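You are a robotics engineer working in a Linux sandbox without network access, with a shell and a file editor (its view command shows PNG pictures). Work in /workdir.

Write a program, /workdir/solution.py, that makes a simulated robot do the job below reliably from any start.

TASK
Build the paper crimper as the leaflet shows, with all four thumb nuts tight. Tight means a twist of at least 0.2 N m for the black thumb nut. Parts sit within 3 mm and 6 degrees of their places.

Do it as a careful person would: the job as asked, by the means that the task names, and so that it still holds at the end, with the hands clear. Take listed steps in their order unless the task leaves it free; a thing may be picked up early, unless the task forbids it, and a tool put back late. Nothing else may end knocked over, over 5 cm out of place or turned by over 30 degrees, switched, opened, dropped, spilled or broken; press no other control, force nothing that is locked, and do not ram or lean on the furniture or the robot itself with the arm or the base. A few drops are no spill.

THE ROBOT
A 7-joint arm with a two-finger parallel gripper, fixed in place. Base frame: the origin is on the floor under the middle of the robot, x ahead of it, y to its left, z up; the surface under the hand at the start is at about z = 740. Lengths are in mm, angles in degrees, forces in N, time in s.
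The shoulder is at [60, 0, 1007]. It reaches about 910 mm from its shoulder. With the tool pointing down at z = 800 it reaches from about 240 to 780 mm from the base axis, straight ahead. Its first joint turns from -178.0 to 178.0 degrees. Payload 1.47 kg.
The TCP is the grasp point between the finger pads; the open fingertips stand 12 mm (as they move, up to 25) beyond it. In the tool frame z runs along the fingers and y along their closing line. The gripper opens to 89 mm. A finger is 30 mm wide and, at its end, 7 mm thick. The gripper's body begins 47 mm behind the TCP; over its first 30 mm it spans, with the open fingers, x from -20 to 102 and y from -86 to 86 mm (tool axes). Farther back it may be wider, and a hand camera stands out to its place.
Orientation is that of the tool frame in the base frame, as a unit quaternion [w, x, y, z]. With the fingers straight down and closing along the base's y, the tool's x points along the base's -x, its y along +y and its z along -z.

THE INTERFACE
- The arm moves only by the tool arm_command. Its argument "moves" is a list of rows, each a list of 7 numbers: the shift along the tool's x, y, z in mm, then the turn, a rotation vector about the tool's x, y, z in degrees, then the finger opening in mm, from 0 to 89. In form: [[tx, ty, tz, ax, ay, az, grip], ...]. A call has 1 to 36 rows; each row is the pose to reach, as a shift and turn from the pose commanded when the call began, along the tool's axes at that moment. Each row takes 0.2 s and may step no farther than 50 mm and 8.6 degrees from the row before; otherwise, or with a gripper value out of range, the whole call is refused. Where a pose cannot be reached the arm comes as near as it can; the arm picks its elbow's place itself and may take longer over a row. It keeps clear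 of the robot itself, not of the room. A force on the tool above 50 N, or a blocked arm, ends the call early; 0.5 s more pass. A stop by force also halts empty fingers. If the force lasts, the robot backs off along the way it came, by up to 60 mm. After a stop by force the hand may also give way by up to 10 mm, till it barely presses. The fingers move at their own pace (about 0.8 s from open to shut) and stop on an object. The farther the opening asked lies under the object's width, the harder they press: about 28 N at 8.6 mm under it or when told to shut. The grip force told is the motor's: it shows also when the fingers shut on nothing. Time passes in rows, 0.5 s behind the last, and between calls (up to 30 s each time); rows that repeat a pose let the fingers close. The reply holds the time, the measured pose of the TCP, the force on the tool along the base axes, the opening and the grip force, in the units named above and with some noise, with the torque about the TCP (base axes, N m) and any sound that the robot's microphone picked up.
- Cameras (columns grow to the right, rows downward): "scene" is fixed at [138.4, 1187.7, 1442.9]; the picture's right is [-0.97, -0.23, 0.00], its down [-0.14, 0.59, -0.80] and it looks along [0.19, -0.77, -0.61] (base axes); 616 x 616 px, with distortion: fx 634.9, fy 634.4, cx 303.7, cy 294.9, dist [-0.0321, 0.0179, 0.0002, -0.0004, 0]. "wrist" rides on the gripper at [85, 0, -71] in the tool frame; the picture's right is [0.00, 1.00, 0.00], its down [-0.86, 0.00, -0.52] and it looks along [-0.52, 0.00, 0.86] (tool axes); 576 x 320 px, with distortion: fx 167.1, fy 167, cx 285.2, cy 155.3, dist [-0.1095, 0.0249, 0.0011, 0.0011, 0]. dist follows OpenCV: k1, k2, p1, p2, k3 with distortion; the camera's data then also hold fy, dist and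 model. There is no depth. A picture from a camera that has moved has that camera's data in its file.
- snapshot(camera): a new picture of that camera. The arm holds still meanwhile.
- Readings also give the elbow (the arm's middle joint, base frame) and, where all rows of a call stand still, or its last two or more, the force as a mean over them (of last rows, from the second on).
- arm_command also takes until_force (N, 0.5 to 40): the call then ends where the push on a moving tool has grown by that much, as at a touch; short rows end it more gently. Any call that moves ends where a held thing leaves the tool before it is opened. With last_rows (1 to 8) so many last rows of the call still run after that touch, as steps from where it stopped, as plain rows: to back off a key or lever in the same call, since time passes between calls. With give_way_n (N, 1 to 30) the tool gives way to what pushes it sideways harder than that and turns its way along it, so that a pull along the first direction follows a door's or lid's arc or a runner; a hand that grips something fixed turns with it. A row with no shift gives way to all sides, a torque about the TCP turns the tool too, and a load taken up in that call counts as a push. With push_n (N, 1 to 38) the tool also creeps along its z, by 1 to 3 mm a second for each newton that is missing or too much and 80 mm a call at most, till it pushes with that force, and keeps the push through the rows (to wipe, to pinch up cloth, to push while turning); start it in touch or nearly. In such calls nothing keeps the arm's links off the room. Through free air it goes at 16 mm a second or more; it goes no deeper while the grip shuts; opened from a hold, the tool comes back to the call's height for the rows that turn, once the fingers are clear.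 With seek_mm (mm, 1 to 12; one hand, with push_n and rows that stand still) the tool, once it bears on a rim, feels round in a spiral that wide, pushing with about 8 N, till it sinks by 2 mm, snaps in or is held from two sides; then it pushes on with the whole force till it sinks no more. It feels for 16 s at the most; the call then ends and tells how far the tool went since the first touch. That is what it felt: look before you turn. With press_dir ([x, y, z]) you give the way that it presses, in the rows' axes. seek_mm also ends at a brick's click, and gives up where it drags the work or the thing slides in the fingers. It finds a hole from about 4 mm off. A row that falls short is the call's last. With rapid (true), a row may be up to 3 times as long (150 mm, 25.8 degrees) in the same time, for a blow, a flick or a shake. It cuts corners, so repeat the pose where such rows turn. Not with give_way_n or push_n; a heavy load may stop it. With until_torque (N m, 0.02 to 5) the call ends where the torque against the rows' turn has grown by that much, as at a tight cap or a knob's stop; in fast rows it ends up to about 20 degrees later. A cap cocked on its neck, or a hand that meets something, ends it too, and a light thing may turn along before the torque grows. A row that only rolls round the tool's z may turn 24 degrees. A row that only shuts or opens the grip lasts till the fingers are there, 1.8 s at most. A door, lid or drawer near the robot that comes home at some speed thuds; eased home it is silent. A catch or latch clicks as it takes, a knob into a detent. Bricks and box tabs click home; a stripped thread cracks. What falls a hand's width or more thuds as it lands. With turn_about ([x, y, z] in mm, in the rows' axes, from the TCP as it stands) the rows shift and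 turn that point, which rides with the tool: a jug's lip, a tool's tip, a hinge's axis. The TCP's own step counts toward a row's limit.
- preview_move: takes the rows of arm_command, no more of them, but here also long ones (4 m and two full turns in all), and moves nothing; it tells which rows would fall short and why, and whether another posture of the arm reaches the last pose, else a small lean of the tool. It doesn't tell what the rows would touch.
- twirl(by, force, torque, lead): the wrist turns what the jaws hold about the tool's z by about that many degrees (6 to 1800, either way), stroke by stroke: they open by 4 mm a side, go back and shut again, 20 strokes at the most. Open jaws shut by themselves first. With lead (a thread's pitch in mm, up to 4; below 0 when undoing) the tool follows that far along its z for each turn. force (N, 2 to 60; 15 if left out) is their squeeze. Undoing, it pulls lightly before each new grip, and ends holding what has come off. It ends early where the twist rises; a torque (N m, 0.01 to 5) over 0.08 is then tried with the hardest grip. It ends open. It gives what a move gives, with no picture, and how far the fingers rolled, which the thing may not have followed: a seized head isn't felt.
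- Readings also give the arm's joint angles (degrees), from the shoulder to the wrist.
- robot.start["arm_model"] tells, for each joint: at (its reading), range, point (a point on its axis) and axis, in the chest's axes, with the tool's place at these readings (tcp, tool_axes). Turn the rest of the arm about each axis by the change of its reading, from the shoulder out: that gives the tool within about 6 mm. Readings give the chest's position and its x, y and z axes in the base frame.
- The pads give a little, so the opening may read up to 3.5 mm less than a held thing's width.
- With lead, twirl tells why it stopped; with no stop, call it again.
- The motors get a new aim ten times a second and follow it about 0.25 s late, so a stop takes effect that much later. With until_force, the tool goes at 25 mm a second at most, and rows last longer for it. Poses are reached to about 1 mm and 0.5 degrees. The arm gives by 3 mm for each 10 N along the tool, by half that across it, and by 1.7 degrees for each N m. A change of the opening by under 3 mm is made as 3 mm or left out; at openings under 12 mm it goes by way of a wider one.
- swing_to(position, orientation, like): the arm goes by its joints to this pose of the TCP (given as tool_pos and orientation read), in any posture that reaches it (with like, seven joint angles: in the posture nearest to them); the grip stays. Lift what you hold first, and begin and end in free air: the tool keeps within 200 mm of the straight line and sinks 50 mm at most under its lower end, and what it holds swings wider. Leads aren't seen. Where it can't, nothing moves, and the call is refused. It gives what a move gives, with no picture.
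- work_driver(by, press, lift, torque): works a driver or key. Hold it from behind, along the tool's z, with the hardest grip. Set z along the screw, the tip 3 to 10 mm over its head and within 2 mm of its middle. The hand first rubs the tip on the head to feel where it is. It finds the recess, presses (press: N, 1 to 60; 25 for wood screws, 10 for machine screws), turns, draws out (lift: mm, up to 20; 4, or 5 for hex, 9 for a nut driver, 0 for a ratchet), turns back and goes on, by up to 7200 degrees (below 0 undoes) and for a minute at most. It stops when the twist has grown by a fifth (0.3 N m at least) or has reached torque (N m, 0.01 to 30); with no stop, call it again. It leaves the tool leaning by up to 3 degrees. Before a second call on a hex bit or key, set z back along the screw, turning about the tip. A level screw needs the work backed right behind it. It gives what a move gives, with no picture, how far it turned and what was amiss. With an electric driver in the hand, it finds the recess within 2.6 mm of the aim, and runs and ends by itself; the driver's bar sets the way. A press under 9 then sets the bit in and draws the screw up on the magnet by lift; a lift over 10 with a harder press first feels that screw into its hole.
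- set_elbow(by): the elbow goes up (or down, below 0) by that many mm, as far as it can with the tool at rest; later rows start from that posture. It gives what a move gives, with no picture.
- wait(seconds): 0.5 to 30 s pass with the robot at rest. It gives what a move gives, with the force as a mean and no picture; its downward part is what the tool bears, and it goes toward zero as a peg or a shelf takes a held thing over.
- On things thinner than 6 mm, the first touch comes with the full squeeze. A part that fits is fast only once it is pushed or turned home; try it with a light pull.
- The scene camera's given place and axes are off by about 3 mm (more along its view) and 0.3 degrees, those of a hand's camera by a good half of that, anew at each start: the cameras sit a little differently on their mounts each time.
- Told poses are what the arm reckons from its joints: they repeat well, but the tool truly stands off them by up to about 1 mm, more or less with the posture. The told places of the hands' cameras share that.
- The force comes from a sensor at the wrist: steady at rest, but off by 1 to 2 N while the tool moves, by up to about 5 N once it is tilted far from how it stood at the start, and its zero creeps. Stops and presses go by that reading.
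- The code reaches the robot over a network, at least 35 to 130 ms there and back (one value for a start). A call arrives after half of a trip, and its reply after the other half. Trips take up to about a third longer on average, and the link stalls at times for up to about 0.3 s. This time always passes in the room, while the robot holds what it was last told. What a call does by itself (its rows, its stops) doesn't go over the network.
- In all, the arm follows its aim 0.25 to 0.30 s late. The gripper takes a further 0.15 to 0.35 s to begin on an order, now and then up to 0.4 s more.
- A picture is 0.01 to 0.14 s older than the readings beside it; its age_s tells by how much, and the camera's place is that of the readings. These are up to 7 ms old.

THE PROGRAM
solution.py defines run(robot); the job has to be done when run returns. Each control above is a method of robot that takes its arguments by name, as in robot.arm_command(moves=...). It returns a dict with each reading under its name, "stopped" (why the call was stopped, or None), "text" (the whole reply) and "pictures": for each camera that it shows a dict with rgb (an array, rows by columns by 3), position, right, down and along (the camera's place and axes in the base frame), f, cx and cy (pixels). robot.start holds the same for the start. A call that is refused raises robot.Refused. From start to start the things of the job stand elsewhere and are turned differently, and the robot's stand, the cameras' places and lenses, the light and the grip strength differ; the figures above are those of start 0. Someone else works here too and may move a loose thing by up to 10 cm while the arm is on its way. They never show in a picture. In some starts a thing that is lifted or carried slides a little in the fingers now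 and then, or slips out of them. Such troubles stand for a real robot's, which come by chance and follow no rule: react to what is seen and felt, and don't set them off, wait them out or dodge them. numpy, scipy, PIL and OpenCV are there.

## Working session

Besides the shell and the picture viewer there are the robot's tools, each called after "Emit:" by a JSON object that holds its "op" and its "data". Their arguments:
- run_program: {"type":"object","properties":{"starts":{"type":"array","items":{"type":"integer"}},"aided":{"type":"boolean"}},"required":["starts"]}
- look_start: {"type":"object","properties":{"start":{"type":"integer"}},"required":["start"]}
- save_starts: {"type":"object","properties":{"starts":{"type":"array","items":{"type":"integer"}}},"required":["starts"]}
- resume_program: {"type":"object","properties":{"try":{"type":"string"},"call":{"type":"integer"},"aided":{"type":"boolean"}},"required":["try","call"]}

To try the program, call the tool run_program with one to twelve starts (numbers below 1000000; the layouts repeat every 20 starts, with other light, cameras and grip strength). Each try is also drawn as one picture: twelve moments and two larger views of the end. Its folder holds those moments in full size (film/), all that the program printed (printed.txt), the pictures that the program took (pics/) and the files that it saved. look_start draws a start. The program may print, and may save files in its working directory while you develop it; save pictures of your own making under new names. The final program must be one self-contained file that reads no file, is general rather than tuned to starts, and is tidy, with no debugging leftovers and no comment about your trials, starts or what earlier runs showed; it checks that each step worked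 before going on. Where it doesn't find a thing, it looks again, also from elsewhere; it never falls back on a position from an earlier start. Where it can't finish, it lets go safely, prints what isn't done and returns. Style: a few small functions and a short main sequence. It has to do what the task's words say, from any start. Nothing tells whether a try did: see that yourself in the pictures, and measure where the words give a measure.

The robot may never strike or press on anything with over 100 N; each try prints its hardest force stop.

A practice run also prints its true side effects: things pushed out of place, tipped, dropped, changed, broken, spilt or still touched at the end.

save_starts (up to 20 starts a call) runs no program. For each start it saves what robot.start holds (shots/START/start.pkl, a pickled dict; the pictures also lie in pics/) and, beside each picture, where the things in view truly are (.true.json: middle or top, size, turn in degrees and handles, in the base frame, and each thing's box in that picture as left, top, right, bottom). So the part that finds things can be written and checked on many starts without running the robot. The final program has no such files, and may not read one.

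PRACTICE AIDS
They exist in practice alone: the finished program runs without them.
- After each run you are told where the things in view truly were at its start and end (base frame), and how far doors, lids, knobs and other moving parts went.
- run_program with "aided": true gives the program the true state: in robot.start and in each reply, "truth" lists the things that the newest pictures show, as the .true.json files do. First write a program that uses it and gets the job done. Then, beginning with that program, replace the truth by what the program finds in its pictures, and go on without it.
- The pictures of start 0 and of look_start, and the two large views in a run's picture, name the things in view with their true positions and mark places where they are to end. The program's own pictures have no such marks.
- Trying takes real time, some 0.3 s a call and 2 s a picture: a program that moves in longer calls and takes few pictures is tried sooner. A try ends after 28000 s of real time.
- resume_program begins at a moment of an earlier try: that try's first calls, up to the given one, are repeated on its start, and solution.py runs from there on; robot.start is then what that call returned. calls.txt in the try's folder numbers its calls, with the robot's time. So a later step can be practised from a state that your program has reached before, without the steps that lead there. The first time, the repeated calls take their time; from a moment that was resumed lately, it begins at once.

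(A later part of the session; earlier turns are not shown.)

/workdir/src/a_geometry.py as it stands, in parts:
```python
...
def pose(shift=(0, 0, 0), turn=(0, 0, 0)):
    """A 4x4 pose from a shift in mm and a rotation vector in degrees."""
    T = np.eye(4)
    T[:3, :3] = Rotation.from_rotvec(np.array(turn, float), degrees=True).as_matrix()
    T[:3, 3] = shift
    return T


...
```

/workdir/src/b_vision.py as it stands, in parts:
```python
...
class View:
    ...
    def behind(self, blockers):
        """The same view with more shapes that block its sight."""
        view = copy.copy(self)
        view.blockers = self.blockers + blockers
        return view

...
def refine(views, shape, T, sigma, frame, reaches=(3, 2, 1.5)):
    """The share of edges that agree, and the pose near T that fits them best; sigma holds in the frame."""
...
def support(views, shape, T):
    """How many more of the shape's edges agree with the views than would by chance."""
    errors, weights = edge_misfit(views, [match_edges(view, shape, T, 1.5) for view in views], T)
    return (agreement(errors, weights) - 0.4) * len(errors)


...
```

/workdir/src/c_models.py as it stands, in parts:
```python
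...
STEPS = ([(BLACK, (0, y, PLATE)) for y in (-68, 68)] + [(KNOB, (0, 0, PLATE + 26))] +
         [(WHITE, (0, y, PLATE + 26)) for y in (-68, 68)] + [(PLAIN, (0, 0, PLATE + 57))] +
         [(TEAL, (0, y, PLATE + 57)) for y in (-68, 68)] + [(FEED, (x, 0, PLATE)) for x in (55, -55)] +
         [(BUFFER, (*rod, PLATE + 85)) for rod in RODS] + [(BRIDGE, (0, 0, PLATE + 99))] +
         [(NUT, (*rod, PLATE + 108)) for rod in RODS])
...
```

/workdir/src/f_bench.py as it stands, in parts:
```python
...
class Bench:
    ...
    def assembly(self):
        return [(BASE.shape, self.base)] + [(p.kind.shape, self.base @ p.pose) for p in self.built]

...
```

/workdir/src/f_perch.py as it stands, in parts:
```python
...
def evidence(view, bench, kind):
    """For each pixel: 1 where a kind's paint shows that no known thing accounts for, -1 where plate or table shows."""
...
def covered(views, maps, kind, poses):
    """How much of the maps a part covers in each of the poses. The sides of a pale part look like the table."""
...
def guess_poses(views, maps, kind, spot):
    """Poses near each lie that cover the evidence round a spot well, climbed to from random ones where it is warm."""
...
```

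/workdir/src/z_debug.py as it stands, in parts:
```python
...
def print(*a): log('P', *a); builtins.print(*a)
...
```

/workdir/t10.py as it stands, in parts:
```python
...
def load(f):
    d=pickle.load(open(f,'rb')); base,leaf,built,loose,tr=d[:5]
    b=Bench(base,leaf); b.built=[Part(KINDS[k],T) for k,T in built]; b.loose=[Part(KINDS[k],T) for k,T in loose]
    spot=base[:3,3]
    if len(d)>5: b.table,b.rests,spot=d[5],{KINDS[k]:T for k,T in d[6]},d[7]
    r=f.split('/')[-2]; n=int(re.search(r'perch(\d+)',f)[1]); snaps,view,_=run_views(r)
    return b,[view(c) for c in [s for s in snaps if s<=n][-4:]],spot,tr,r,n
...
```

```bash
cd /workdir && cat src/z_debug.py src/x_drop.py t12.py t13.py t10.py; ls
```

```text
# ---------------------------------------------------------------- DEBUG LAYER (not in the final program)
import pickle, time, builtins
np.set_printoptions(precision=2, suppress=True, linewidth=200)
_LOG = open('log.txt', 'w'); _S = {'n': 0, 'clock': 0, 'depth': 0}; _FITS = []
def log(*a):
    builtins.print(f"[{_S['n']} {_S['clock']:.0f}s]", *a, file=_LOG, flush=True)
def print(*a): log('P', *a); builtins.print(*a)
class _Robot:
    def __init__(s, r): s.r = r; s.start = r.start; s.Refused = r.Refused
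    def __getattr__(s, name):
        def call(**kw):
            t0 = time.time(); out = getattr(s.r, name)(**kw); _S['t_' + name] = _S.get('t_' + name, 0) + time.time() - t0; _S['n'] += 1; _S['clock'] = out.get('clock', _S['clock'])
            if out.get('truth'): _S['truth'] = out['truth']['things'] if isinstance(out['truth'], dict) else out['truth']
            if 'tool_pos' in out:
                extra = [l for l in out['text'].split('\n') if l.split(':')[0] not in ('clock','tool_pos','orientation','force','moment','finger_gap','grip_force','joint angles','elbow','chest position','chest axes','mean force',"joints allow a turn about the tool's z of")]
                log('  .', name[:5], len(kw.get('moves', [])), out['tool_pos'], 'F', out['force'], 'M%.2f' % out['moment'][2], 'g', out['finger_gap'], out['grip_force'], 'j', [round(j) for j in out['joint angles']], ' '.join(extra).replace("the commanded pose now lies on the row's line, as far along as the tool got",'')[:400])
                _S['last'] = out
            elif name == 'snapshot' and kw['camera'] == 'wrist' and 'last' in _S:
                o = _S['last']; w, x, y, z = o['orientation']
                _S.setdefault('mounts', []).append(twist(inv(pose(o['tool_pos'], Rotation.from_quat([x, y, z, w]).as_rotvec(degrees=True)) @ MOUNT) @ camera_pose(out['pictures']['wrist'])))
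            return out
        return call
def _lie(p): return '' if p.lie is None else (f'@{p.lie[2,3]:.0f}' * int(p.lie[2,3] != 25) if p.kind in ROLLERS else 'OVER' if p.lie[2,2] < -.5 else 'SIDE' if abs(p.lie[2,1]) > .5 else 'END' if abs(p.lie[2,0]) > .5 else '')
def _fmt(v):
    if isinstance(v, np.ndarray) and v.ndim == 1: return f'({v[0]:.0f},{v[1]:.0f})' if len(v) == 3 else ''
    if isinstance(v, np.ndarray) and v.shape == (4, 4): return f"({v[0,3]:.1f},{v[1,3]:.1f},{v[2,3]:.1f} y{heading(v[:3,0]):.1f} t{np.degrees(np.arccos(min(1,abs(v[2,2])))):.1f})"
    if isinstance(v, Kind): return v.name
    if isinstance(v, Part): return v.kind.name + _fmt(v.pose) + _lie(v) + '^' * v.perched
    if isinstance(v, Grip): return f"{v.kind.name}{_fmt(v.tool)} w{v.width} l{v.cost:.0f} o{v.opening} {'BUILD TURN MOVE'.split()[v.use]}"
    if isinstance(v, (list, tuple)): return '[' + ' '.join(map(_fmt, v)) + ']'
    if isinstance(v, (float, np.floating)): return f'{v:.2f}'
    if isinstance(v, (Arm, Bench, View, Shape)): return ''
    return str(v)
def _wrap(f):
    def g(*a, **k):
        log('>', f.__name__, *[_fmt(x) for x in a]); out = f(*a, **k); log('<', f.__name__, _fmt(out), a[0].bias[:2].round(1) if f.__name__ == 'insert' else ''); return out
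    return g
for _n in 'recover inspect suspects find_fallen measure_base choose_grip find_base calibrate find_leaflet build pick set_aside insert screw scan_table lower has_slid is_seated base_has_moved look_round free_spot'.split():
    if _n in globals(): globals()[_n] = _wrap(globals()[_n])
_scan = Bench.scan
def _scan2(self, view, *a, **k):
    t = time.time(); out = _scan(self, view, *a, **k); log('  scan', ' '.join(f"{p.kind.name.split()[0][:3]}{p.kind.name[-3:]}({p.pose[0,3]:.0f},{p.pose[1,3]:.0f}){_lie(p)}{'?'*int(p.doubt>1000)}" for p in out), f'{time.time()-t:.1f}s'); return out
Bench.scan = _scan2
def _wrapfit(fn):
    def g(view, shape, T, sigma, frame=None, *more):
        _S['depth'] += 1; q, U = fn(view, shape, T, sigma, frame, *more); _S['depth'] -= 1
        if _S['depth']: return q, U
        F = T if frame is None else frame
        if isinstance(view, list):
            if len(view) > 1: return q, U
            view = view[0]
        name = next((x.name for x in KINDS + [BASE] if x.shape is shape), '?')
        log('  fit', name, fn.__name__[:3], _fmt(U), twist(inv(F) @ U @ inv(T) @ F).round(1), f'q={q:.2f}')
        _FITS.append(dict(n=_S['n'], name=name, camera=view.camera, T0=T, T=U, frame=frame, q=q, sigma=sigma, tool=view.blockers[0][1] if view.blockers else None, gap=_S['last']['finger_gap'])); return q, U
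    return g
refine = _wrapfit(refine); locate = _wrapfit(locate)
_ff = find_fallen
def find_fallen(views, bench, kind, spot):
    p = _ff(views, bench, kind, spot); mid = kind.shape.faces[:, :3].mean(0)
    tr = [(t['centre'], t.get('tilt')) for t in _S.get('truth') or [] if t['name'] == kind.name and norm(np.array(t['centre'][:2]) - spot[:2]) < 170 and all(norm(apply(bench.base @ b.pose if b in bench.built else b.pose, b.kind.shape.faces[:, :3].mean(0)) - t['centre']) > 12 for b in bench.built + bench.loose)]
    log('P FIND', 'base' if norm(spot - bench.base[:3, 3]) < 5 else spot[:2].round().astype(int).tolist(), p and f"{apply(p.pose, mid).round().astype(int).tolist()}{_lie(p)}{'^' * p.perched}t{np.degrees(np.arccos(np.clip(p.pose[2, 2], -1, 1))):.0f}", *(['true', *[f'{np.round(c).astype(int).tolist()}t{t}' for c, t in tr]] if tr else []))
    pickle.dump((bench.base, bench.leaflet, [(KINDS.index(b.kind), b.pose) for b in bench.built], [(KINDS.index(b.kind), b.pose) for b in bench.loose], tr, bench.table, [(KINDS.index(k), T) for k, T in bench.rests.items()], spot), open(f"perch{_S['n']}.pkl", 'wb'))
    return p
_run = run
def run(robot):
    t = time.time()
    try: _run(_Robot(robot))
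    except Exception as e:
        import traceback; log(traceback.format_exc()); builtins.print('EXC', repr(e))
    finally:
        log('mount', np.mean(_S.get('mounts', [0]), axis=0), np.std(_S.get('mounts', [0]), axis=0), {k: round(v) for k, v in _S.items() if k[:2] == 't_'}, 'real', round(time.time() - t)); pickle.dump(_FITS, open('fits.pkl', 'wb'))

# DEV: let parts fall on purpose, and stop before the screwing
_rng = np.random.default_rng(); _DROPS = set(_rng.choice(16, 7, replace=False, p=np.r_[[1.] * 10, [.6] * 4, 1.3, 1.7] / 15.4).tolist()); log('P drops', sorted(_DROPS))
_insert = insert
def insert(arm, bench, grip):
    n = len(bench.built)
    if n not in _DROPS or not holding(arm, grip): return _insert(arm, bench, grip)
    _DROPS.discard(n)
    hanging = arm.pose[2, 3] - apply(arm.pose @ inv(grip.tool), grip.kind.shape.edges[:, :3])[:, 2].min()
    end = facing(bench.base @ bench.seat, grip) @ grip.tool; h = OVER_RODS + 15 + hanging
    path = [within_reach(T, h) for T in line(within_reach(arm.aim, h), within_reach(end, h), 35)]
    back = min(int(_rng.choice([0, 1, 2, 3, 4, 6, 8, 30])), len(path) - 1)
    arm.follow(line(arm.aim, within_reach(arm.aim, h), 25))
    if back == 0:
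        arm.follow(path); arm.move(pose(np.r_[_rng.normal(0, 2, 2), 0]) @ arm.aim); arm.set_grip(grip.width + 8)
    else:
        k = len(path) - back - 1
        if k: arm.follow(path[:k])
        arm.grip = grip.width + 8; arm.follow(path[k:k + 4] + [path[min(k + 3, len(path) - 1)]])
    arm.set_grip(grip.width - 10); log('P DROP', n, grip.kind.name, back)
    return False
def screw(arm, home):
    release(arm, next(grips(NUT, np.eye(4))), 40); raise Trouble('DEV END')
_build = build
def build(arm, bench, kind):
    if not _DROPS or max(_DROPS) < len(bench.built): raise Trouble('DEV END')
    return _build(arm, bench, kind)
def print(*a): log('P', *a); builtins.print(str(a[0])[:60])
"""t12.py RUN:call ... : pictures + evidence for one find_fallen case"""
from t10 import *
rows=[]
for a in sys.argv[1:]:
    r,n=a.split(':'); b,vs,spot,tr,r,n=load(f'/workdir/runs/{r}/perch{n}.pkl'); K=STEPS[len(b.built)][0]
    p=find_fallen(vs,b,K,spot); at=np.array(tr[0][0]) if tr else spot
    print(a,K.name,'true',tr,'found',p and (p.pose[:3,3].round(),lie(p),p.perched),'loose near',[(q.kind.name,q.pose[:2,3].round().tolist()) for q in b.loose if norm(q.pose[:2,3]-at[:2])<100])
    t1,t2=[],[]
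    for v in vs:
        m=evidence(v,b,K); im=v.rgb.clip(0,255).astype(np.uint8); mm=np.dstack([m.clip(0,1)*255,(-m).clip(0,1)*90,(-m).clip(0,1)*90]).astype(np.uint8)
        u=v.project(at).clip(0,[655,399]).astype(int); S=1.25
        for out,x in ((t1,im),(t2,mm)):
            x=cv2.resize(x,None,fx=S,fy=S,interpolation=cv2.INTER_CUBIC)
            if p and out is t2:
                for w in v.project(apply(p.pose,K.shape.outline(apply(inv(p.pose),v.eye))[0])): cv2.circle(x,tuple(np.round((w+.5)*S-.5).astype(int).clip(-999,9999).tolist()),0,(255,255,255),-1)
            y0,x0=int(u[1]*S),int(u[0]*S); out.append(np.pad(x,((78,78),(78,78),(0,0)))[y0:y0+156,x0:x0+156])
    rows.append(np.hstack(t1+t2))
Image.fromarray(np.vstack(rows)).save('view/p.png')
from t10 import *
r,n=sys.argv[1].split(':'); b,vs,spot,tr,r,n=load(f'/workdir/runs/{r}/perch{n}.pkl'); K=STEPS[len(b.built)][0]; shape=K.shape
maps=[evidence(v,b,K) for v in vs]; vs=[v.behind(b.assembly()) for v in vs]; middle=pose(shape.faces[:,:3].mean(0)); print(tr)
for T in guess_poses(vs,maps,K,spot)[:int(sys.argv[2])]:
    s=f'{(T@middle)[:3,3].round()} {T[2,:3].round(1)}'
    for sg in (4,2): q,T=refine(vs,shape,T,np.repeat([sg,2*sg],3),T@middle)
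    print(s,'->',(T@middle)[:3,3].round(),T[2,:3].round(1),round(q,2),round(support(vs,shape,T)))
"""t10.py RUNPATTERN : offline find_fallen on all saved perch pickles"""
from hz import *
import multiprocessing as mp, os
def load(f):
    d=pickle.load(open(f,'rb')); base,leaf,built,loose,tr=d[:5]
    b=Bench(base,leaf); b.built=[Part(KINDS[k],T) for k,T in built]; b.loose=[Part(KINDS[k],T) for k,T in loose]
    spot=base[:3,3]
    if len(d)>5: b.table,b.rests,spot=d[5],{KINDS[k]:T for k,T in d[6]},d[7]
    r=f.split('/')[-2]; n=int(re.search(r'perch(\d+)',f)[1]); snaps,view,_=run_views(r)
    return b,[view(c) for c in [s for s in snaps if s<=n][-4:]],spot,tr,r,n
def lie(p): return 'UP' if p.lie[2,2]>.5 else 'OVER' if p.lie[2,2]<-.5 else 'SIDE' if abs(p.lie[2,1])>.5 else 'END'
def one(f):
    b,vs,spot,tr,r,n=load(f); K=STEPS[len(b.built)][0]; t=time.time(); p=find_fallen(vs,b,K,spot); s=''
    if p:
        maps=[evidence(v,b,K) for v in vs]; vv=[v.behind(b.assembly()) for v in vs]
        c=covered(vs,maps,K,p.pose[None])[0]/covered(vs,[v.covered for v in vs],K,p.pose[None])[0]
        s=f"{apply(p.pose,K.shape.faces[:,:3].mean(0)).round().tolist()} {lie(p)}{'^'*p.perched} tilt{np.degrees(np.arccos(min(1,p.pose[2,2]))):.0f} q={refine(vv,K.shape,p.pose,[.1]*6,p.pose)[0]:.2f} cov={c:.2f} grip={(lambda g:g and (g.use,g.cost))(choose_grip(b,p))}"
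    return f"{r[-2:]}@{n} s{len(b.built)} {K.name[:6]} {time.time()-t:.0f}s {s} true {tr}"
if __name__=='__main__':
    fs=sorted(f for a in sys.argv[1:] for f in glob.glob(f'/workdir/runs/{a}*/perch*.pkl')+glob.glob(f'/workdir/runs/{a}*.pkl'))
    if os.environ.get('SEL'): fs=[f for f in fs if re.search(os.environ['SEL'],f)]
    cv2.setNumThreads(1)
    with mp.Pool(2) as P:
        for s in P.imap(one,fs): print(s,flush=True)
cal17.npy
col.py
ed.py
geo.py
hz.py
keep_016.py
keep_022.py
lg.sh
lib0.py
log.txt
m1.py
m2.py
m3.py
meas.py
mk.sh
mkt.sh
mont.py
pic.py
pics
runs
shots
sm.py
solution.py
src
src_017
src_022
src_023
start0
t1.py
t10.py
t11.py
t12.py
t13.py
t2.py
t3.py
t4.py
t5.py
t6.py
t7.py
t8.py
t9.py
t_det.py
t_leaf.py
t_loc.py
view
```

```bash
cd /workdir && cp -r src src_025 && cat lg.sh && W=220 ./lg.sh 025_start75 690 748 all | cut -c1-220
```

```text
#!/bin/bash
# usage: lg.sh RUN [from-call] [to-call] [all]  : compact log
d=/workdir/runs/$1; [ -d $d ] || d=$(ls -d /workdir/runs/$1*| head -1)
awk -v a=${2:-0} -v b=${3:-99999} '{n=substr($1,2)+0; if (($0 !~ /^\[/ && b==99999 && $0 !~ /^ *[~^]/) || (n>=a && n<=b)) print}' $d/log.txt | if [ -n "$4" ]; then cat; else grep -v '   \. \|  scan\|  fit\|> build\|< build\|base off'; fi | sed 's/the commanded pose now lies on the row.s line, as far along as the tool got//; s/the force on the tool changed by as much as was asked/touch/; s/  */ /g; s/ side block//g' | cut -c1-${W:-230}
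[690 1195s] . arm_c 2 [451.0, 404.9, 901.7] F [-0.8, 0.5, -0.1] M-0.01 g 16.8 19.5 j [54, 22, -9, 100, 4, 60, -2] 
[691 1198s] . arm_c 22 [450.9, 404.9, 886.1] F [-0.8, 0.5, 0.0] M0.00 g 16.8 19.2 j [53, 23, -8, 101, 4, 58, -2] stopped in row 13: touch; 
[692 1198s] > has_slid yellow buffer(-0.2,-0.3,28.0 y75.0 t0.5) w18 l0 o30 BUILD
[692 1198s] fit yellow buffer ref (451.1,404.9,858.7 y-30.2 t0.2) [ 0.1 0.3 -0. 0. 0.2 0. ] q=0.44
[692 1198s] fit yellow buffer loc (438.8,393.0,864.1 y-30.5 t11.8) [-18.7 -0. -4.9 -0. 12.1 0. ] q=0.55
[692 1198s] < has_slid True 
[693 1200s] . arm_c 2 [451.0, 405.6, 888.8] F [-1.2, -0.3, 0.0] M-0.01 g 16.8 19.2 j [53, 23, -8, 100, 4, 58, -2] 
[694 1203s] . arm_c 13 [450.6, 405.1, 867.3] F [-0.9, 0.5, 0.2] M0.00 g 16.8 19.5 j [53, 24, -8, 102, 4, 55, -2] stopped in row 13: touch; 
[695 1203s] > has_slid yellow buffer(5.3,20.3,18.7 y75.0 t12.6) w18 l0 o30 BUILD
[695 1203s] fit yellow buffer ref (439.0,393.9,844.9 y-30.5 t12.5) [ 0.8 0. 0. -0. 0.6 -0. ] q=0.40
[695 1203s] fit yellow buffer loc (428.2,383.1,852.9 y-31.8 t27.4) [-15.9 -0. -11.9 -0. 15.6 0. ] q=0.67
[695 1203s] < has_slid True 
[696 1204s] . arm_c 2 [451.0, 405.2, 868.4] F [-3.4, -1.7, -0.8] M-0.01 g 16.8 19.5 j [53, 24, -8, 102, 4, 55, -2] 
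[697 1206s] . arm_c 5 [450.7, 405.4, 867.4] F [-1.1, 0.3, 0.0] M-0.01 g 16.8 19.1 j [53, 24, -8, 102, 4, 55, -2] stopped in row 5: touch; 
[698 1207s] . arm_c 2 [450.7, 405.0, 869.8] F [-1.1, 0.4, -0.4] M0.00 g 16.8 19.4 j [53, 24, -8, 102, 4, 55, -2] 
[699 1209s] . arm_c 5 [450.8, 405.0, 867.1] F [-0.7, 0.4, 0.4] M-0.01 g 16.8 19.5 j [53, 24, -8, 102, 4, 55, -2] stopped in row 5: touch; 
[700 1210s] . arm_c 2 [450.8, 405.2, 870.0] F [-3.2, 0.0, -0.4] M-0.01 g 16.8 18.9 j [53, 24, -8, 102, 4, 55, -2] 
[701 1212s] . arm_c 5 [450.9, 405.2, 868.8] F [-1.8, 0.7, -0.3] M-0.01 g 16.8 19.5 j [53, 24, -8, 102, 4, 55, -2] stopped in row 5: touch; 
[702 1213s] . arm_c 2 [451.0, 405.1, 869.8] F [-1.5, 0.4, -0.2] M-0.01 g 16.8 19.2 j [53, 24, -8, 102, 4, 55, -2] 
[703 1214s] . arm_c 5 [450.6, 405.3, 867.3] F [-0.9, 0.4, 0.2] M-0.01 g 16.8 19.0 j [53, 24, -8, 102, 4, 55, -2] stopped in row 5: touch; 
[704 1215s] . arm_c 2 [451.0, 405.4, 869.4] F [-4.4, -2.4, 0.1] M-0.01 g 16.8 19.3 j [53, 24, -8, 101, 4, 56, -2] 
[705 1217s] . arm_c 5 [450.7, 405.3, 867.2] F [-3.8, -2.3, 1.2] M-0.01 g 16.8 19.6 j [53, 24, -8, 102, 4, 55, -1] stopped in row 5: touch; 
[706 1218s] . arm_c 2 [450.0, 404.4, 870.2] F [-0.4, 0.8, -0.3] M-0.02 g 16.8 19.3 j [53, 24, -8, 102, 4, 55, -1] 
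[707 1220s] . arm_c 5 [450.3, 404.6, 867.2] F [-1.4, -0.3, 3.1] M0.00 g 16.8 19.5 j [53, 24, -8, 102, 4, 54, -1] 
[708 1221s] . arm_c 2 [450.8, 405.4, 868.9] F [-3.3, -0.8, 0.3] M-0.01 g 16.8 19.5 j [53, 24, -8, 102, 4, 55, -1] 
[709 1222s] . arm_c 5 [450.9, 405.3, 867.8] F [-3.2, -0.9, 0.3] M-0.01 g 16.8 19.5 j [53, 24, -8, 102, 4, 55, -2] stopped in row 5: touch; 
[710 1223s] . arm_c 2 [450.4, 405.4, 870.8] F [-0.9, 0.4, -0.4] M-0.02 g 16.8 19.1 j [53, 24, -8, 102, 4, 55, -1] 
[711 1225s] . arm_c 5 [450.0, 405.5, 867.1] F [-1.2, 0.4, 2.3] M-0.01 g 16.8 19.9 j [53, 24, -8, 102, 4, 55, -1] 
[712 1226s] . arm_c 2 [450.9, 404.8, 869.1] F [-2.1, 1.7, -1.0] M-0.01 g 16.8 19.0 j [52, 24, -8, 102, 4, 55, -2] 
[713 1228s] . arm_c 5 [450.5, 404.4, 867.3] F [-1.8, 1.3, 0.2] M0.00 g 16.8 19.8 j [52, 24, -8, 102, 4, 55, -1] stopped in row 5: touch; 
[714 1229s] . arm_c 2 [451.1, 405.3, 869.0] F [-3.6, -0.7, -0.8] M-0.01 g 16.8 19.4 j [52, 24, -7, 101, 4, 56, -1] 
[715 1231s] . arm_c 5 [450.8, 405.0, 867.3] F [-1.8, 0.5, -0.1] M-0.01 g 16.8 19.3 j [52, 24, -7, 102, 4, 55, -1] stopped in row 5: touch; 
[716 1232s] . arm_c 2 [450.9, 404.9, 869.0] F [-3.4, 1.2, -0.8] M-0.02 g 16.8 19.7 j [52, 24, -7, 102, 4, 55, -1] 
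[717 1233s] . arm_c 5 [450.9, 404.9, 867.2] F [-4.2, 0.7, 2.5] M-0.01 g 16.8 19.0 j [52, 24, -7, 102, 4, 55, -1] 
[718 1234s] . arm_c 2 [451.1, 405.6, 869.1] F [-2.2, -0.7, -0.1] M-0.02 g 16.8 20.1 j [52, 24, -7, 102, 4, 55, -1] 
[719 1236s] . arm_c 5 [450.5, 405.8, 867.1] F [-1.9, -1.0, 2.6] M-0.02 g 16.8 19.0 j [52, 24, -7, 102, 4, 55, -1] 
[720 1237s] . arm_c 2 [450.7, 405.5, 868.9] F [-2.5, -1.1, -0.9] M-0.01 g 16.8 19.0 j [52, 24, -7, 102, 4, 55, -1] 
[721 1239s] . arm_c 5 [450.9, 405.4, 867.3] F [-1.5, -0.2, 0.3] M-0.01 g 16.8 18.8 j [52, 24, -7, 102, 4, 55, -1] stopped in row 5: touch; 
[722 1240s] . arm_c 2 [450.8, 405.3, 869.5] F [-1.2, 0.2, -0.2] M0.00 g 16.8 19.0 j [52, 24, -7, 102, 4, 55, -1] 
[723 1242s] . arm_c 5 [450.9, 405.3, 867.2] F [-0.8, 0.3, 0.2] M-0.01 g 16.8 19.5 j [52, 24, -7, 102, 4, 55, -1] stopped in row 5: touch; 
[724 1243s] . arm_c 2 [451.0, 405.1, 869.2] F [-0.5, 0.6, -0.3] M-0.01 g 16.8 19.6 j [52, 24, -7, 102, 4, 55, -1] 
[725 1245s] . arm_c 5 [450.9, 405.1, 867.2] F [-0.9, 0.7, 0.0] M-0.01 g 16.8 19.1 j [52, 24, -7, 102, 4, 54, -1] stopped in row 5: touch; 
[726 1246s] . arm_c 2 [451.1, 405.6, 869.2] F [-4.9, -3.5, 0.5] M-0.01 g 16.8 19.3 j [52, 24, -7, 101, 4, 56, -1] 
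[727 1248s] . arm_c 5 [450.9, 405.6, 867.2] F [-4.1, -2.7, 1.5] M-0.01 g 16.8 19.5 j [52, 25, -7, 101, 4, 56, -1] stopped in row 5: touch; 
[728 1249s] . arm_c 2 [451.1, 405.4, 868.6] F [-5.1, -1.0, -0.7] M-0.01 g 16.5 18.7 j [52, 24, -7, 102, 4, 55, -2] 
[729 1250s] . arm_c 5 [450.9, 405.3, 866.9] F [-3.7, -0.5, 0.1] M-0.01 g 16.5 19.3 j [52, 24, -7, 102, 4, 55, -2] stopped in row 5: touch; 
[730 1252s] . arm_c 2 [451.1, 404.8, 870.6] F [-3.1, 2.1, -0.2] M-0.02 g 16.5 19.2 j [52, 24, -7, 102, 4, 55, -2] 
[731 1253s] . arm_c 5 [450.9, 404.8, 867.1] F [-3.1, 2.0, -0.4] M-0.01 g 16.5 19.1 j [52, 24, -7, 102, 4, 55, -2] stopped in row 5: touch; 
[732 1254s] . arm_c 2 [450.5, 404.2, 870.4] F [-1.5, 3.6, -1.1] M-0.01 g 16.5 19.7 j [52, 24, -7, 102, 3, 55, -2] 
[733 1256s] . arm_c 5 [450.5, 404.5, 867.0] F [-1.3, 3.2, -1.0] M-0.02 g 16.5 19.9 j [52, 24, -7, 103, 4, 54, -2] stopped in row 5: touch; 
[734 1257s] . arm_c 2 [449.8, 404.3, 869.9] F [0.2, 3.6, -0.9] M-0.02 g 16.5 19.1 j [52, 24, -7, 102, 3, 54, -1] 
[735 1259s] . arm_c 5 [449.9, 404.4, 867.2] F [0.4, 3.1, 2.0] M-0.02 g 16.5 19.7 j [52, 24, -7, 103, 3, 54, -1] 
[736 1260s] . arm_c 2 [449.3, 404.8, 869.7] F [0.9, 0.8, -0.8] M-0.02 g 16.5 19.4 j [52, 24, -7, 102, 3, 55, 0] 
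[737 1262s] . arm_c 5 [449.4, 404.8, 867.0] F [0.5, 0.7, 0.4] M-0.02 g 16.5 18.9 j [52, 24, -6, 102, 3, 54, -1] stopped in row 5: touch; 
[738 1263s] . arm_c 2 [449.7, 405.9, 869.7] F [1.3, -1.1, -0.7] M-0.01 g 16.5 19.5 j [52, 24, -7, 102, 3, 55, 0] 
[739 1265s] . arm_c 5 [449.8, 405.6, 867.2] F [-0.2, -0.3, -0.1] M-0.01 g 16.5 19.4 j [52, 24, -6, 102, 3, 54, 0] stopped in row 5: touch; 
[740 1266s] . arm_c 2 [450.3, 405.8, 869.1] F [-1.7, -3.2, -0.8] M-0.01 g 16.5 19.5 j [52, 24, -6, 101, 3, 56, -1] 
[741 1268s] . arm_c 5 [450.4, 405.9, 867.8] F [-1.6, -2.7, 0.3] M-0.01 g 16.5 19.3 j [52, 24, -6, 101, 3, 55, -1] stopped in row 5: touch; 
[741 1268s] < lower False 
[742 1271s] . arm_c 12 [450.5, 407.6, 912.0] F [-0.7, 0.5, -0.4] M-0.01 g 16.5 19.6 j [51, 22, -6, 98, 3, 62, -1] 
[742 1271s] < insert False [0.4 0.6]
[742 1271s] > set_aside yellow buffer(8.8,33.3,-1.1 y75.0 t28.2) w18 l0 o30 BUILD
[742 1271s] > free_spot yellow buffer(8.8,33.3,-1.1 y75.0 t28.2) w18 l0 o30 BUILD (450.5,407.6,912.0 y45.2 t0.8)
[742 1271s] > choose_grip yellow buffer(250.4,392.8,740.3 y0.0 t0.0)
[742 1271s] < choose_grip yellow buffer(0.0,0.0,28.0 y60.0 t0.0) w18 l0 o30 BUILD 
[742 1271s] < free_spot yellow buffer(250.4,392.8,740.3 y0.0 t0.0) 
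[743 1273s] . arm_c 9 [258.9, 425.8, 921.7] F [-0.7, 0.5, -0.1] M0.05 g 16.5 18.8 j [63, 26, 5, 89, -5, 93, -6] 
[744 1276s] . arm_c 8 [258.7, 426.5, 769.3] F [-1.3, -1.5, 5.5] M0.04 g 16.5 19.3 j [64, 38, 3, 97, -6, 74, -5] 
[745 1276s] > has_slid yellow buffer(8.8,33.3,-1.1 y75.0 t28.2) w18 l0 o30 BUILD
[745 1276s] fit yellow buffer ref (249.6,393.2,770.6 y-0.3 t0.1) [ 0.1 -0. 0. -0. 0.1 0. ] q=0.06
[745 1276s] fit yellow buffer loc (246.5,381.9,749.0 y-1.4 t22.5) [-0.6 0. 12.4 -0. 22.5 -0. ] q=0.67
[745 1276s] < has_slid True 
[746 1278s] . arm_c 5 [264.7, 445.3, 768.1] F [-0.8, -0.2, 4.5] M0.06 g 16.5 19.7 j [67, 63, 2, 58, -7, 107, -5] stops so far: 1, the hardest at 97 N stopped in row 5: the force on the tool passed its limit at 97 N (the 
[747 1278s] . arm_c 22 [264.6, 445.2, 768.6] F [-0.9, 0.4, 1.2] M0.10 g 16.5 19.6 j [67, 63, 2, 57, -7, 108, -5] stops so far: 1, the hardest at 97 N stopped in row 1: touch; 
[748 1280s] . arm_c 2 [264.7, 445.4, 768.1] F [-0.8, 0.5, -0.2] M0.09 g 27.2 0.1 j [67, 63, 2, 57, -7, 107, -5] stops so far: 1, the hardest at 97 N
```

```bash
cd /workdir && python3 sm.py 025 | grep -n "start7[48]" ; grep -n "P FIND\|P DROP\|P Stop" runs/025_start74/log.txt | tail -12 | cut -c1-200; grep -n "P FIND\|P DROP\|P Stop" runs/025_start78/log.txt | tail -12 | cut -c1-200
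```

```text
9:025_start74 743 calls 1316s real 1332 [0.2 0.8] <0 drops [3,5,8,9,10,12,15]> SURVEY | 41:blab c4 SEAT@67 True[-0.2 -0.2 0.5 0 0 -0.2] q=0.52 | 67:blab MOVE18@77 aside c7 | 117:knor MOVE22@128 aside rec <151 FIND [303,445] [304,461,757]@16^t2 true [304,457,757]t9> @16 | 170:whib MISS@174 !187:heard: thud! <188 DROP 3 white side block 2> rec <205 FIND base [540,308,770]^t2 true [540,309,769]t180> MOVE0@215 aside rec <241 FIND [370,512] [374,515,756]t0 true [374,517,756]t180> | 260:whib c1 | 281:plar BUILD10@291 <295 DROP 5 plain roller 1> rec <313 FIND base [533,405,823]@16^t4 true [534,405,822]t38> @16 | 331:teab | 349:teab | 368:feeb <382 DROP 8 feed block 1> rec <399 FIND base None true [605,538,773]t90> <413 FIND [592,539] None true [605,538,773]t90> c2 | 461:feeb rec <479 FIND base None true [605,538,773]t90> <493 FIND [592,539] None true [605,538,773]t90> rec <535 FIND base None true [605,538,773]t90> <549 FIND [621,515] None true [605,538,773]t90> rec <591 FIND base None true [605,538,773]t90> <605 FIND [613,523] None true [605,538,773]t90> rec <647 FIND base None true [605,538,773]t90> <661 FIND [617,519] None true [605,538,773]t90> rec <703 FIND base None true [605,538,773]t90> <717 FIND [620,516] None true [605,538,773]t90> <742 Stopped: a feed block was not found. Not do>
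17:025_start78 701 calls 1237s real 1133 [-0.2 -0.1] <0 drops [0,2,3,4,8,9,15]> !3:out of reach, approached as far as the arm can: row 10 (row 10: joint 7 at its end (1 is at the shou! SURVEY | 43:blab MOVE0@53 aside LEFT@56 rec <73 FIND [519,470] [515,470,753]t0 true [515,469,753]t0> !86:heard: thud! <87 DROP 0 black side block 2> rec <103 FIND base [530,19,767]^t1 true [530,19,767]t0> MOVE0@113 aside rec <138 FIND [404,-397] [403,-399,753]t0 true [403,-399,753]t0> | 157:blab | 176:knor !189:heard: thud! <190 DROP 2 knob roller 1> rec <206 FIND base [523,37,784]@16^t2 true [523,41,783]t44> @16 c1 | 227:whib !240:heard: thud! <241 DROP 3 white side block 1> rec <257 FIND base None true [569,46,789]t36> <271 FIND [384,-19] None> <296 FIND [359,119] None> | 329:whib rec <345 FIND base None true [569,46,789]t36> <359 FIND [376,-19] None> <379 FIND [357,117] None> rec <415 FIND base None true [569,46,789]t36> <430 FIND [359,119] None> <444 FIND [356,-17] None> rec <488 FIND base None true [569,46,789]t36> <502 FIND [360,-19] None> <515 FIND [501,-174] None> <535 FIND [357,117] None> rec <572 FIND base None true [569,46,789]t36> <587 FIND [363,119] None> <601 FIND [356,-17] None> rec <646 FIND base None true [569,46,789]t36> <661 FIND [361,119] None> <675 FIND [358,-17] None> <700 Stopped: a white side block was not found. >
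915:[413 739s] P FIND [592, 539] None true [605, 538, 773]t90
1027:[479 842s] P FIND base None true [605, 538, 773]t90
1042:[493 878s] P FIND [592, 539] None true [605, 538, 773]t90
1103:[535 942s] P FIND base None true [605, 538, 773]t90
1118:[549 978s] P FIND [621, 515] None true [605, 538, 773]t90
1179:[591 1040s] P FIND base None true [605, 538, 773]t90
1194:[605 1075s] P FIND [613, 523] None true [605, 538, 773]t90
1255:[647 1139s] P FIND base None true [605, 538, 773]t90
1270:[661 1175s] P FIND [617, 519] None true [605, 538, 773]t90
1331:[703 1241s] P FIND base None true [605, 538, 773]t90
1346:[717 1276s] P FIND [620, 516] None true [605, 538, 773]t90
1382:[742 1316s] P Stopped: a feed block was not found. Not done: feed block, yellow buffer, yellow buffer, yellow buffer, yellow buffer, crimper bridge, black thumb nut, black thumb nut, black thumb 
828:[444 800s] P FIND [356, -17] None
891:[488 861s] P FIND base None true [569, 46, 789]t36
906:[502 892s] P FIND [360, -19] None
920:[515 922s] P FIND [501, -174] None
943:[535 960s] P FIND [357, 117] None
997:[572 1013s] P FIND base None true [569, 46, 789]t36
1013:[587 1046s] P FIND [363, 119] None
1028:[601 1077s] P FIND [356, -17] None
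1092:[646 1138s] P FIND base None true [569, 46, 789]t36
1108:[661 1171s] P FIND [361, 119] None
1123:[675 1202s] P FIND [358, -17] None
1159:[700 1236s] P Stopped: a white side block was not found. Not done: white side block, plain roller, teal side block, teal side block, feed block, feed block, yellow buffer, yellow buffer, yellow b
```

```bash
cd /workdir && cat pic.py hz.py; W=220 ./lg.sh 025_start75 672 692 all | cut -c1-200; python3 pic.py 025_start75 689 692 695 745
```

```text
"""pic.py RUN call [call...] : tiles the wrist pictures taken at these calls, with fits drawn"""
import sys, glob, json, pickle, numpy as np, cv2
from PIL import Image
src=''.join(open(f).read() for f in sorted(glob.glob('/workdir/src/[a-g]_*.py'))); exec(src)
def rundir(r): return sorted(glob.glob(f'/workdir/runs/{r}*'),key=len)[0]
def picture(r, call):
    d=rundir(r); calls=[l.split() for l in open(d+'/calls.txt') if l[0].isdigit()]
    k=sum(1 for c in calls if c[-1]=='snapshot' and int(c[0])<=call)
    f=sorted((g for g in glob.glob(d+'/pics/*.png') if '/000_' not in g), key=lambda g:int(g.split('/')[-1].split('_')[0]))[k-1]; j=json.load(open(f[:-4]+'.json'))
    j['rgb']=np.array(Image.open(f).convert('RGB')); return j
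def fits(r): return pickle.load(open(rundir(r)+'/fits.pkl','rb'))
def shape_of(name): return next(k.shape for k in KINDS+[BASE] if k.name==name)
if __name__=='__main__':
    r=sys.argv[1]; args=sys.argv[2:]; S=2 if len(args)<=2 else 1; crop=[28,30,628,330]; draw=True
    if args[0]=='raw': draw=False; args=args[1:]
    if ',' in args[0]: crop=[int(v) for v in args[0].split(',')]; args=args[1:]; S=crop[4]
    tiles=[]
    for c in map(int,args):
        p=picture(r,c); im=cv2.resize(View(p,np.eye(4)).rgb.clip(0,255).astype(np.uint8),None,fx=S,fy=S,interpolation=cv2.INTER_CUBIC)
        for f in fits(r) if draw else []:
            if f['n']==c and f['name']!='?':
                v=View(p,f['camera']); sh=shape_of(f['name']); pts,_=sh.outline(apply(inv(f['T']),v.eye))
                for u in v.project(apply(f['T'],pts)): cv2.circle(im,tuple(np.round((u+.5)*S-.5).astype(int).clip(-999,9999).tolist()),0,(255,0,0),-1)
        if crop: im=im[crop[1]*S:crop[3]*S,crop[0]*S:crop[2]*S].copy()
        cv2.putText(im,str(c),(3,14),0,.5,(255,0,255),1); tiles.append(im)
    n=max(1,min(len(tiles),1250//tiles[0].shape[1]))
    while len(tiles)%n: tiles.append(0*tiles[0])
    Image.fromarray(np.vstack([np.hstack(tiles[i:i+n]) for i in range(0,len(tiles),n)])).save('/workdir/view/p.png')
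"""offline harness: views of a run with calibrated cameras"""
from pic import *
import re, time
np.set_printoptions(precision=2, suppress=True, linewidth=200)
def run_views(r):
    d=rundir(r); calls=[l.split() for l in open(d+'/calls.txt') if l[0].isdigit()]
    snaps=[int(c[0]) for c in calls if c[-1]=='snapshot']
    F=fits(r); f=F[0]; mount=inv(f['tool'])@f['camera']
    gaps={}; base=None
    for l in open(d+'/log.txt'):
        m=re.match(r'\[(\d+) .* g ([\d.]+) ',l)
        if m: gaps[int(m[1])]=float(m[2])
        m=re.search(r'< calibrate \[?\(([-\d.]+),([-\d.]+),([-\d.]+) y([-\d.]+)',l)
        if m: base=flat(*map(float,m.groups()))
    def view(c):
        p=picture(r,c)
        if p['rgb'].shape[0]>400: return View(p,camera_pose(p))
        tool=camera_pose(p)@inv(MOUNT); g=gaps[max(k for k in gaps if k<=c)]
        return View(p,tool@mount,[(hand(round(g),1.2,whole=False),tool)])
    return snaps, view, base
def show(views, items=(), S=1, crop=None, n=None, name='view/p.png'):
    tiles=[]
    for v,its in zip(views,items or [[]]*len(views)):
        im=cv2.resize(v.rgb.clip(0,255).astype(np.uint8),None,fx=S,fy=S,interpolation=cv2.INTER_CUBIC)
        for sh,T in its:
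            pts,_=sh.outline(apply(inv(T),v.eye))
            for u in v.project(apply(T,pts)): cv2.circle(im,tuple(np.round((u+.5)*S-.5).astype(int).clip(-999,9999).tolist()),0,(255,0,0),-1)
        c=crop or ([28,30,628,330] if v.rgb.shape[0]<500 else [48,48,648,648])
        tiles.append(im[int(c[1]*S):int(c[3]*S),int(c[0]*S):int(c[2]*S)].copy())
    n=n or max(1,min(len(tiles),1250//tiles[0].shape[1]))
    while len(tiles)%n: tiles.append(0*tiles[0])
    Image.fromarray(np.vstack([np.hstack(tiles[i:i+n]) for i in range(0,len(tiles),n)])).save(name)
[672 1174s] . arm_c 6 [244.5, 462.7, 916.3] F [-0.6, 0.2, 0.0] M-0.01 g 30.0 0.0 j [64, 8, 4, 115, -1, 56, 1] 
[673 1175s] . arm_c 5 [244.7, 463.4, 829.4] F [-0.4, 0.4, 0.0] M-0.02 g 30.0 0.0 j [64, 16, 4, 121, -2, 43, 2] 
[674 1175s] fit black thumb nut loc (403.5,458.8,740.3 y-0.1 t0.0) [ 0.1 -0.3 -0. 0. -0. -0.1] q=0.25
[674 1175s] scan 0.1s
[674 1175s] fit yellow buffer loc (245.0,462.1,740.3 y-7.1 t0.0) [ 0.7 -0.8 -0. -0. 0. -0.1] q=0.85
[674 1175s] > choose_grip yellow buffer(245.0,462.1,740.3 y-7.1 t0.0)
[674 1175s] < choose_grip yellow buffer(0.0,0.0,28.0 y75.0 t0.0) w18 l0 o30 BUILD 
[675 1177s] . arm_c 3 [245.0, 461.6, 798.5] F [-0.6, 0.3, -0.1] M-0.01 g 30.0 0.0 j [66, 20, 2, 122, -1, 38, 1] 
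[676 1177s] fit yellow buffer loc (244.9,461.8,740.3 y-13.9 t0.0) [-0. -0.4 -0. 0. -0. -6.9] q=0.80
[677 1178s] . arm_c 2 [244.9, 462.5, 792.3] F [-0.6, 0.3, -0.2] M-0.01 g 30.0 0.0 j [67, 20, 1, 122, -1, 38, 8] 
[678 1180s] . arm_c 7 [244.6, 462.0, 768.4] F [-0.7, 0.5, -0.3] M-0.01 g 30.0 0.0 j [67, 23, 1, 122, -1, 34, 8] 
[679 1182s] . arm_c 2 [244.5, 461.9, 768.3] F [-0.7, 0.4, -0.3] M-0.01 g 16.8 19.9 j [67, 23, 1, 122, -1, 34, 8] 
[680 1182s] fit yellow buffer ref (244.4,462.1,740.6 y-14.1 t0.5) [ 0.6 0. 0. -0. 0.6 -0. ] q=0.59
[681 1184s] . arm_c 5 [244.6, 461.4, 803.5] F [-0.6, 0.5, -0.3] M-0.01 g 16.8 19.8 j [67, 19, 2, 122, -1, 39, 8] 
[681 1184s] < pick yellow buffer(-0.1,-0.4,28.0 y75.0 t0.5) w18 l0 o30 BUILD 
[681 1184s] > insert yellow buffer(-0.1,-0.4,28.0 y75.0 t0.5) w18 l0 o30 BUILD
[682 1187s] . arm_c 12 [451.2, 405.6, 929.5] F [-0.5, 0.6, 0.3] M-0.02 g 16.8 19.5 j [54, 20, -9, 97, 4, 63, -2] 
[683 1188s] . arm_c 1 [451.4, 405.5, 912.3] F [-0.8, 0.4, 0.4] M0.00 g 16.8 19.8 j [54, 21, -9, 99, 4, 61, -2] 
[684 1188s] > has_slid yellow buffer(-0.1,-0.4,28.0 y75.0 t0.5) w18 l0 o30 BUILD
[684 1188s] fit yellow buffer ref (450.9,405.4,883.4 y-30.2 t0.3) [-0.2 0.1 0. -0. 0. 0. ] q=0.75
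[684 1188s] fit yellow buffer loc (450.3,404.7,882.3 y-30.2 t0.3) [-1.2 0.1 1.1 -0. 0.5 0. ] q=0.82
[684 1188s] < has_slid False 
[684 1188s] > base_has_moved 
[684 1188s] fit base loc (479.9,339.1,740.3 y44.8 t0.0) [-0.1 -0.1 0. -0. 0. -0. ] q=0.83
[684 1188s] < base_has_moved False 
[685 1189s] . arm_c 3 [451.0, 405.3, 904.9] F [-0.6, 0.6, 0.0] M-0.01 g 16.8 19.5 j [54, 22, -9, 99, 4, 60, -2] 
[685 1189s] > lower yellow buffer(-0.1,-0.2,28.0 y75.0 t0.5) w18 l0 o30 BUILD 841.30
[686 1192s] . arm_c 24 [451.2, 405.6, 899.1] F [-1.0, 0.2, 0.1] M0.00 g 16.8 19.1 j [54, 22, -9, 100, 4, 59, -2] stopped in row 7: touch; 
[687 1192s] > has_slid yellow buffer(-0.1,-0.2,28.0 y75.0 t0.5) w18 l0 o30 BUILD
[687 1192s] fit yellow buffer ref (451.2,405.5,871.5 y-30.2 t0.3) [ 0.1 0.1 0. -0. 0. 0. ] q=0.81
[687 1192s] fit yellow buffer loc (450.7,405.0,870.7 y-30.2 t0.2) [-0.6 0.1 0.8 -0. 0.3 -0. ] q=0.85
[687 1192s] < has_slid False 
[688 1193s] . arm_c 2 [451.5, 405.5, 901.6] F [-0.7, 0.4, 0.0] M-0.01 g 16.8 18.8 j [54, 22, -9, 99, 4, 60, -2] 
[689 1194s] . arm_c 22 [452.2, 406.0, 899.7] F [-0.7, 0.3, 0.3] M-0.01 g 16.8 19.5 j [54, 22, -9, 99, 4, 60, -2] stopped in row 5: touch; 
[690 1195s] . arm_c 2 [451.0, 404.9, 901.7] F [-0.8, 0.5, -0.1] M-0.01 g 16.8 19.5 j [54, 22, -9, 100, 4, 60, -2] 
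[691 1198s] . arm_c 22 [450.9, 404.9, 886.1] F [-0.8, 0.5, 0.0] M0.00 g 16.8 19.2 j [53, 23, -8, 101, 4, 58, -2] stopped in row 13: touch; 
[692 1198s] > has_slid yellow buffer(-0.2,-0.3,28.0 y75.0 t0.5) w18 l0 o30 BUILD
[692 1198s] fit yellow buffer ref (451.1,404.9,858.7 y-30.2 t0.2) [ 0.1 0.3 -0. 0. 0.2 0. ] q=0.44
[692 1198s] fit yellow buffer loc (438.8,393.0,864.1 y-30.5 t11.8) [-18.7 -0. -4.9 -0. 12.1 0. ] q=0.55
[692 1198s] < has_slid True 
```

View /workdir/view/p.png

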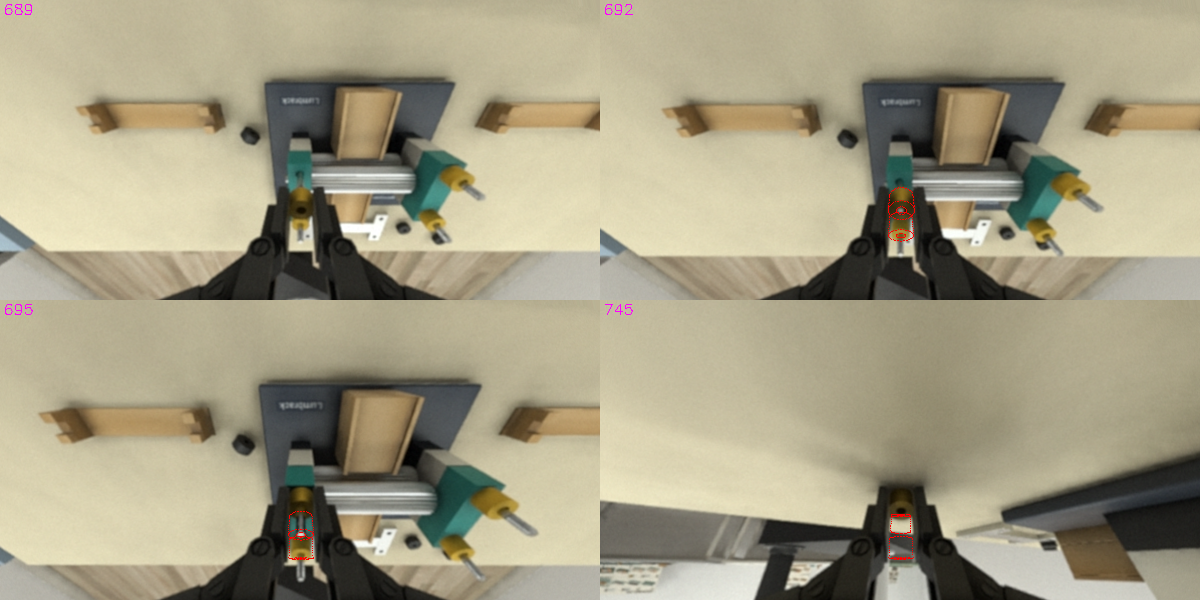

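```bash
cd /workdir && OMP_NUM_THREADS=1 python3 t12.py 025_start74:399 025_start74:413 025_start78:257 025_start78:345 | cut -c1-250
```

```text
025_start74:399 feed block true [([605.0, 538.0, 773.0], 90)] found None loose near []
025_start74:413 feed block true [([605.0, 538.0, 773.0], 90)] found None loose near []
025_start78:257 white side block true [([569.0, 46.0, 789.0], 36)] found None loose near []
025_start78:345 white side block true [([569.0, 46.0, 789.0], 36)] found None loose near []
```

View /workdir/view/p.png

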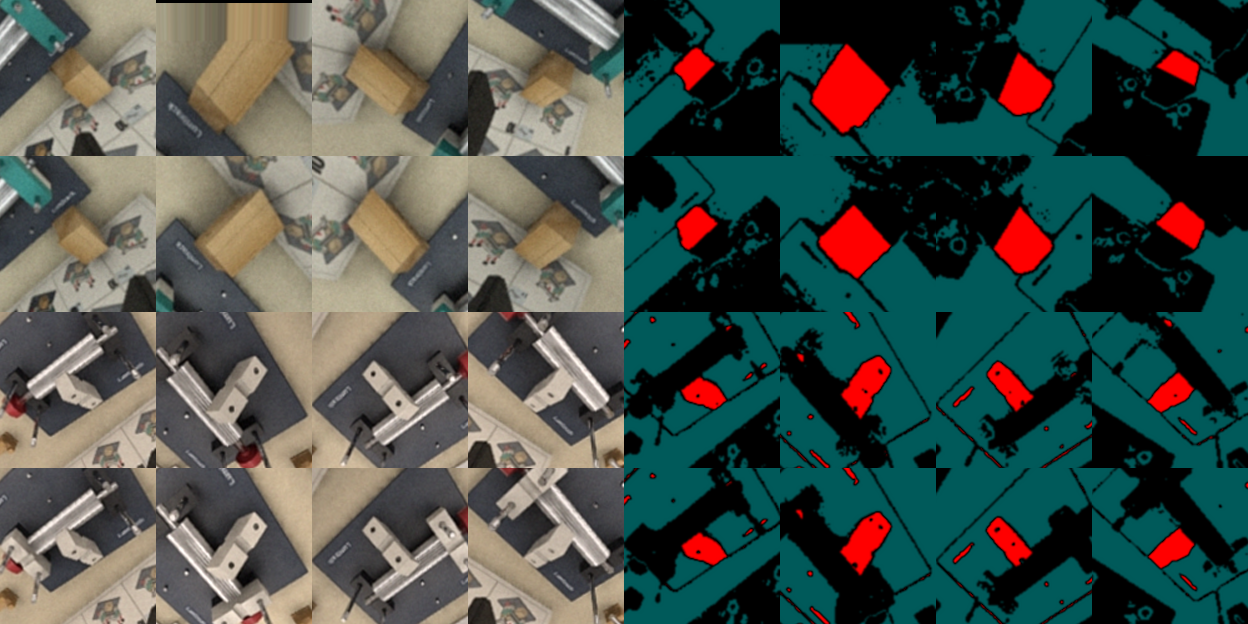

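```bash
cd /workdir && cat > t13.py <<'EOF'
from t10 import *
r,n=sys.argv[1].split(':'); b,vs,spot,tr,r,n=load(f'/workdir/runs/{r}/perch{n}.pkl'); K=STEPS[len(b.built)][0]; shape=K.shape
maps=[evidence(v,b,K) for v in vs]; vs=[v.behind(b.assembly()) for v in vs]; middle=pose(shape.faces[:,:3].mean(0)); print(tr)
out=[]
for T in list(guess_poses(vs,maps,K,spot)):
    s=f'{(T@middle)[:3,3].round()} {T[2,:3].round(1)}'
    ev=[covered(vs,w,K,T[None])[0] for w in (maps,np.abs(maps),[v.covered for v in vs])]
    for sg in (4,2): q,T=refine(vs,shape,T,np.repeat([sg,2*sg],3),T@middle)
    out.append((support(vs,shape,T),f'{s} ev {ev[0]/ev[1]:.2f} {ev[0]/ev[2]:.2f} -> {(T@middle)[:3,3].round()} {T[2,:3].round(1)} {q:.2f} {support(vs,shape,T):.0f}'))
for _,s in sorted(out,reverse=True)[:int(sys.argv[2])]: print(s)
EOF
OMP_NUM_THREADS=1 python3 t13.py 025_start74:413 6 & OMP_NUM_THREADS=1 python3 t13.py 025_start78:257 6; wait
```

```text
[([569.0, 46.0, 789.0], 36)]
[568.  47. 781.] [ 0.1  1.  -0. ] ev 0.92 0.64 -> [565.  47. 782.] [0.2 1.  0.1] 0.43 14
[569.  45. 778.] [ 0.   1.  -0.1] ev 0.92 0.64 -> [570.  46. 778.] [ 0.2  1.  -0.1] 0.44 10
[568.  48. 778.] [ 0.1  1.  -0. ] ev 0.95 0.66 -> [570.  46. 777.] [ 0.3  1.  -0.1] 0.43 10
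[569.  48. 776.] [ 0.1  1.  -0. ] ev 0.97 0.66 -> [570.  46. 776.] [ 0.2  1.  -0.1] 0.43 10
[568.  48. 777.] [0.1 1.  0. ] ev 0.96 0.65 -> [570.  46. 776.] [ 0.2  1.  -0.1] 0.43 10
[568.  48. 778.] [ 0.1  1.  -0. ] ev 0.97 0.65 -> [570.  46. 777.] [ 0.2  1.  -0.1] 0.42 7
[([605.0, 538.0, 773.0], 90)]
[601. 535. 762.] [-0.2  0.   1. ] ev 0.95 0.62 -> [605. 536. 758.] [-0.3  0.   1. ] 0.35 -26
[602. 535. 762.] [ 0.3 -0.   1. ] ev 0.95 0.62 -> [605. 536. 758.] [ 0.3 -0.   1. ] 0.32 -50
[599. 534. 769.] [-0.9 -0.1  0.4] ev 0.95 0.66 -> [598. 534. 770.] [-0.9 -0.1  0.4] 0.30 -63
[601. 536. 764.] [0.3 0.  1. ] ev 0.95 0.61 -> [604. 538. 763.] [0.3 0.  0.9] 0.27 -75
[599. 535. 775.] [-0.9 -0.   0.4] ev 0.92 0.63 -> [598. 534. 776.] [-0.9 -0.1  0.5] 0.29 -83
[602. 536. 770.] [-0.8  0.1  0.6] ev 0.93 0.62 -> [602. 534. 773.] [-0.8  0.1  0.6] 0.29 -98
```

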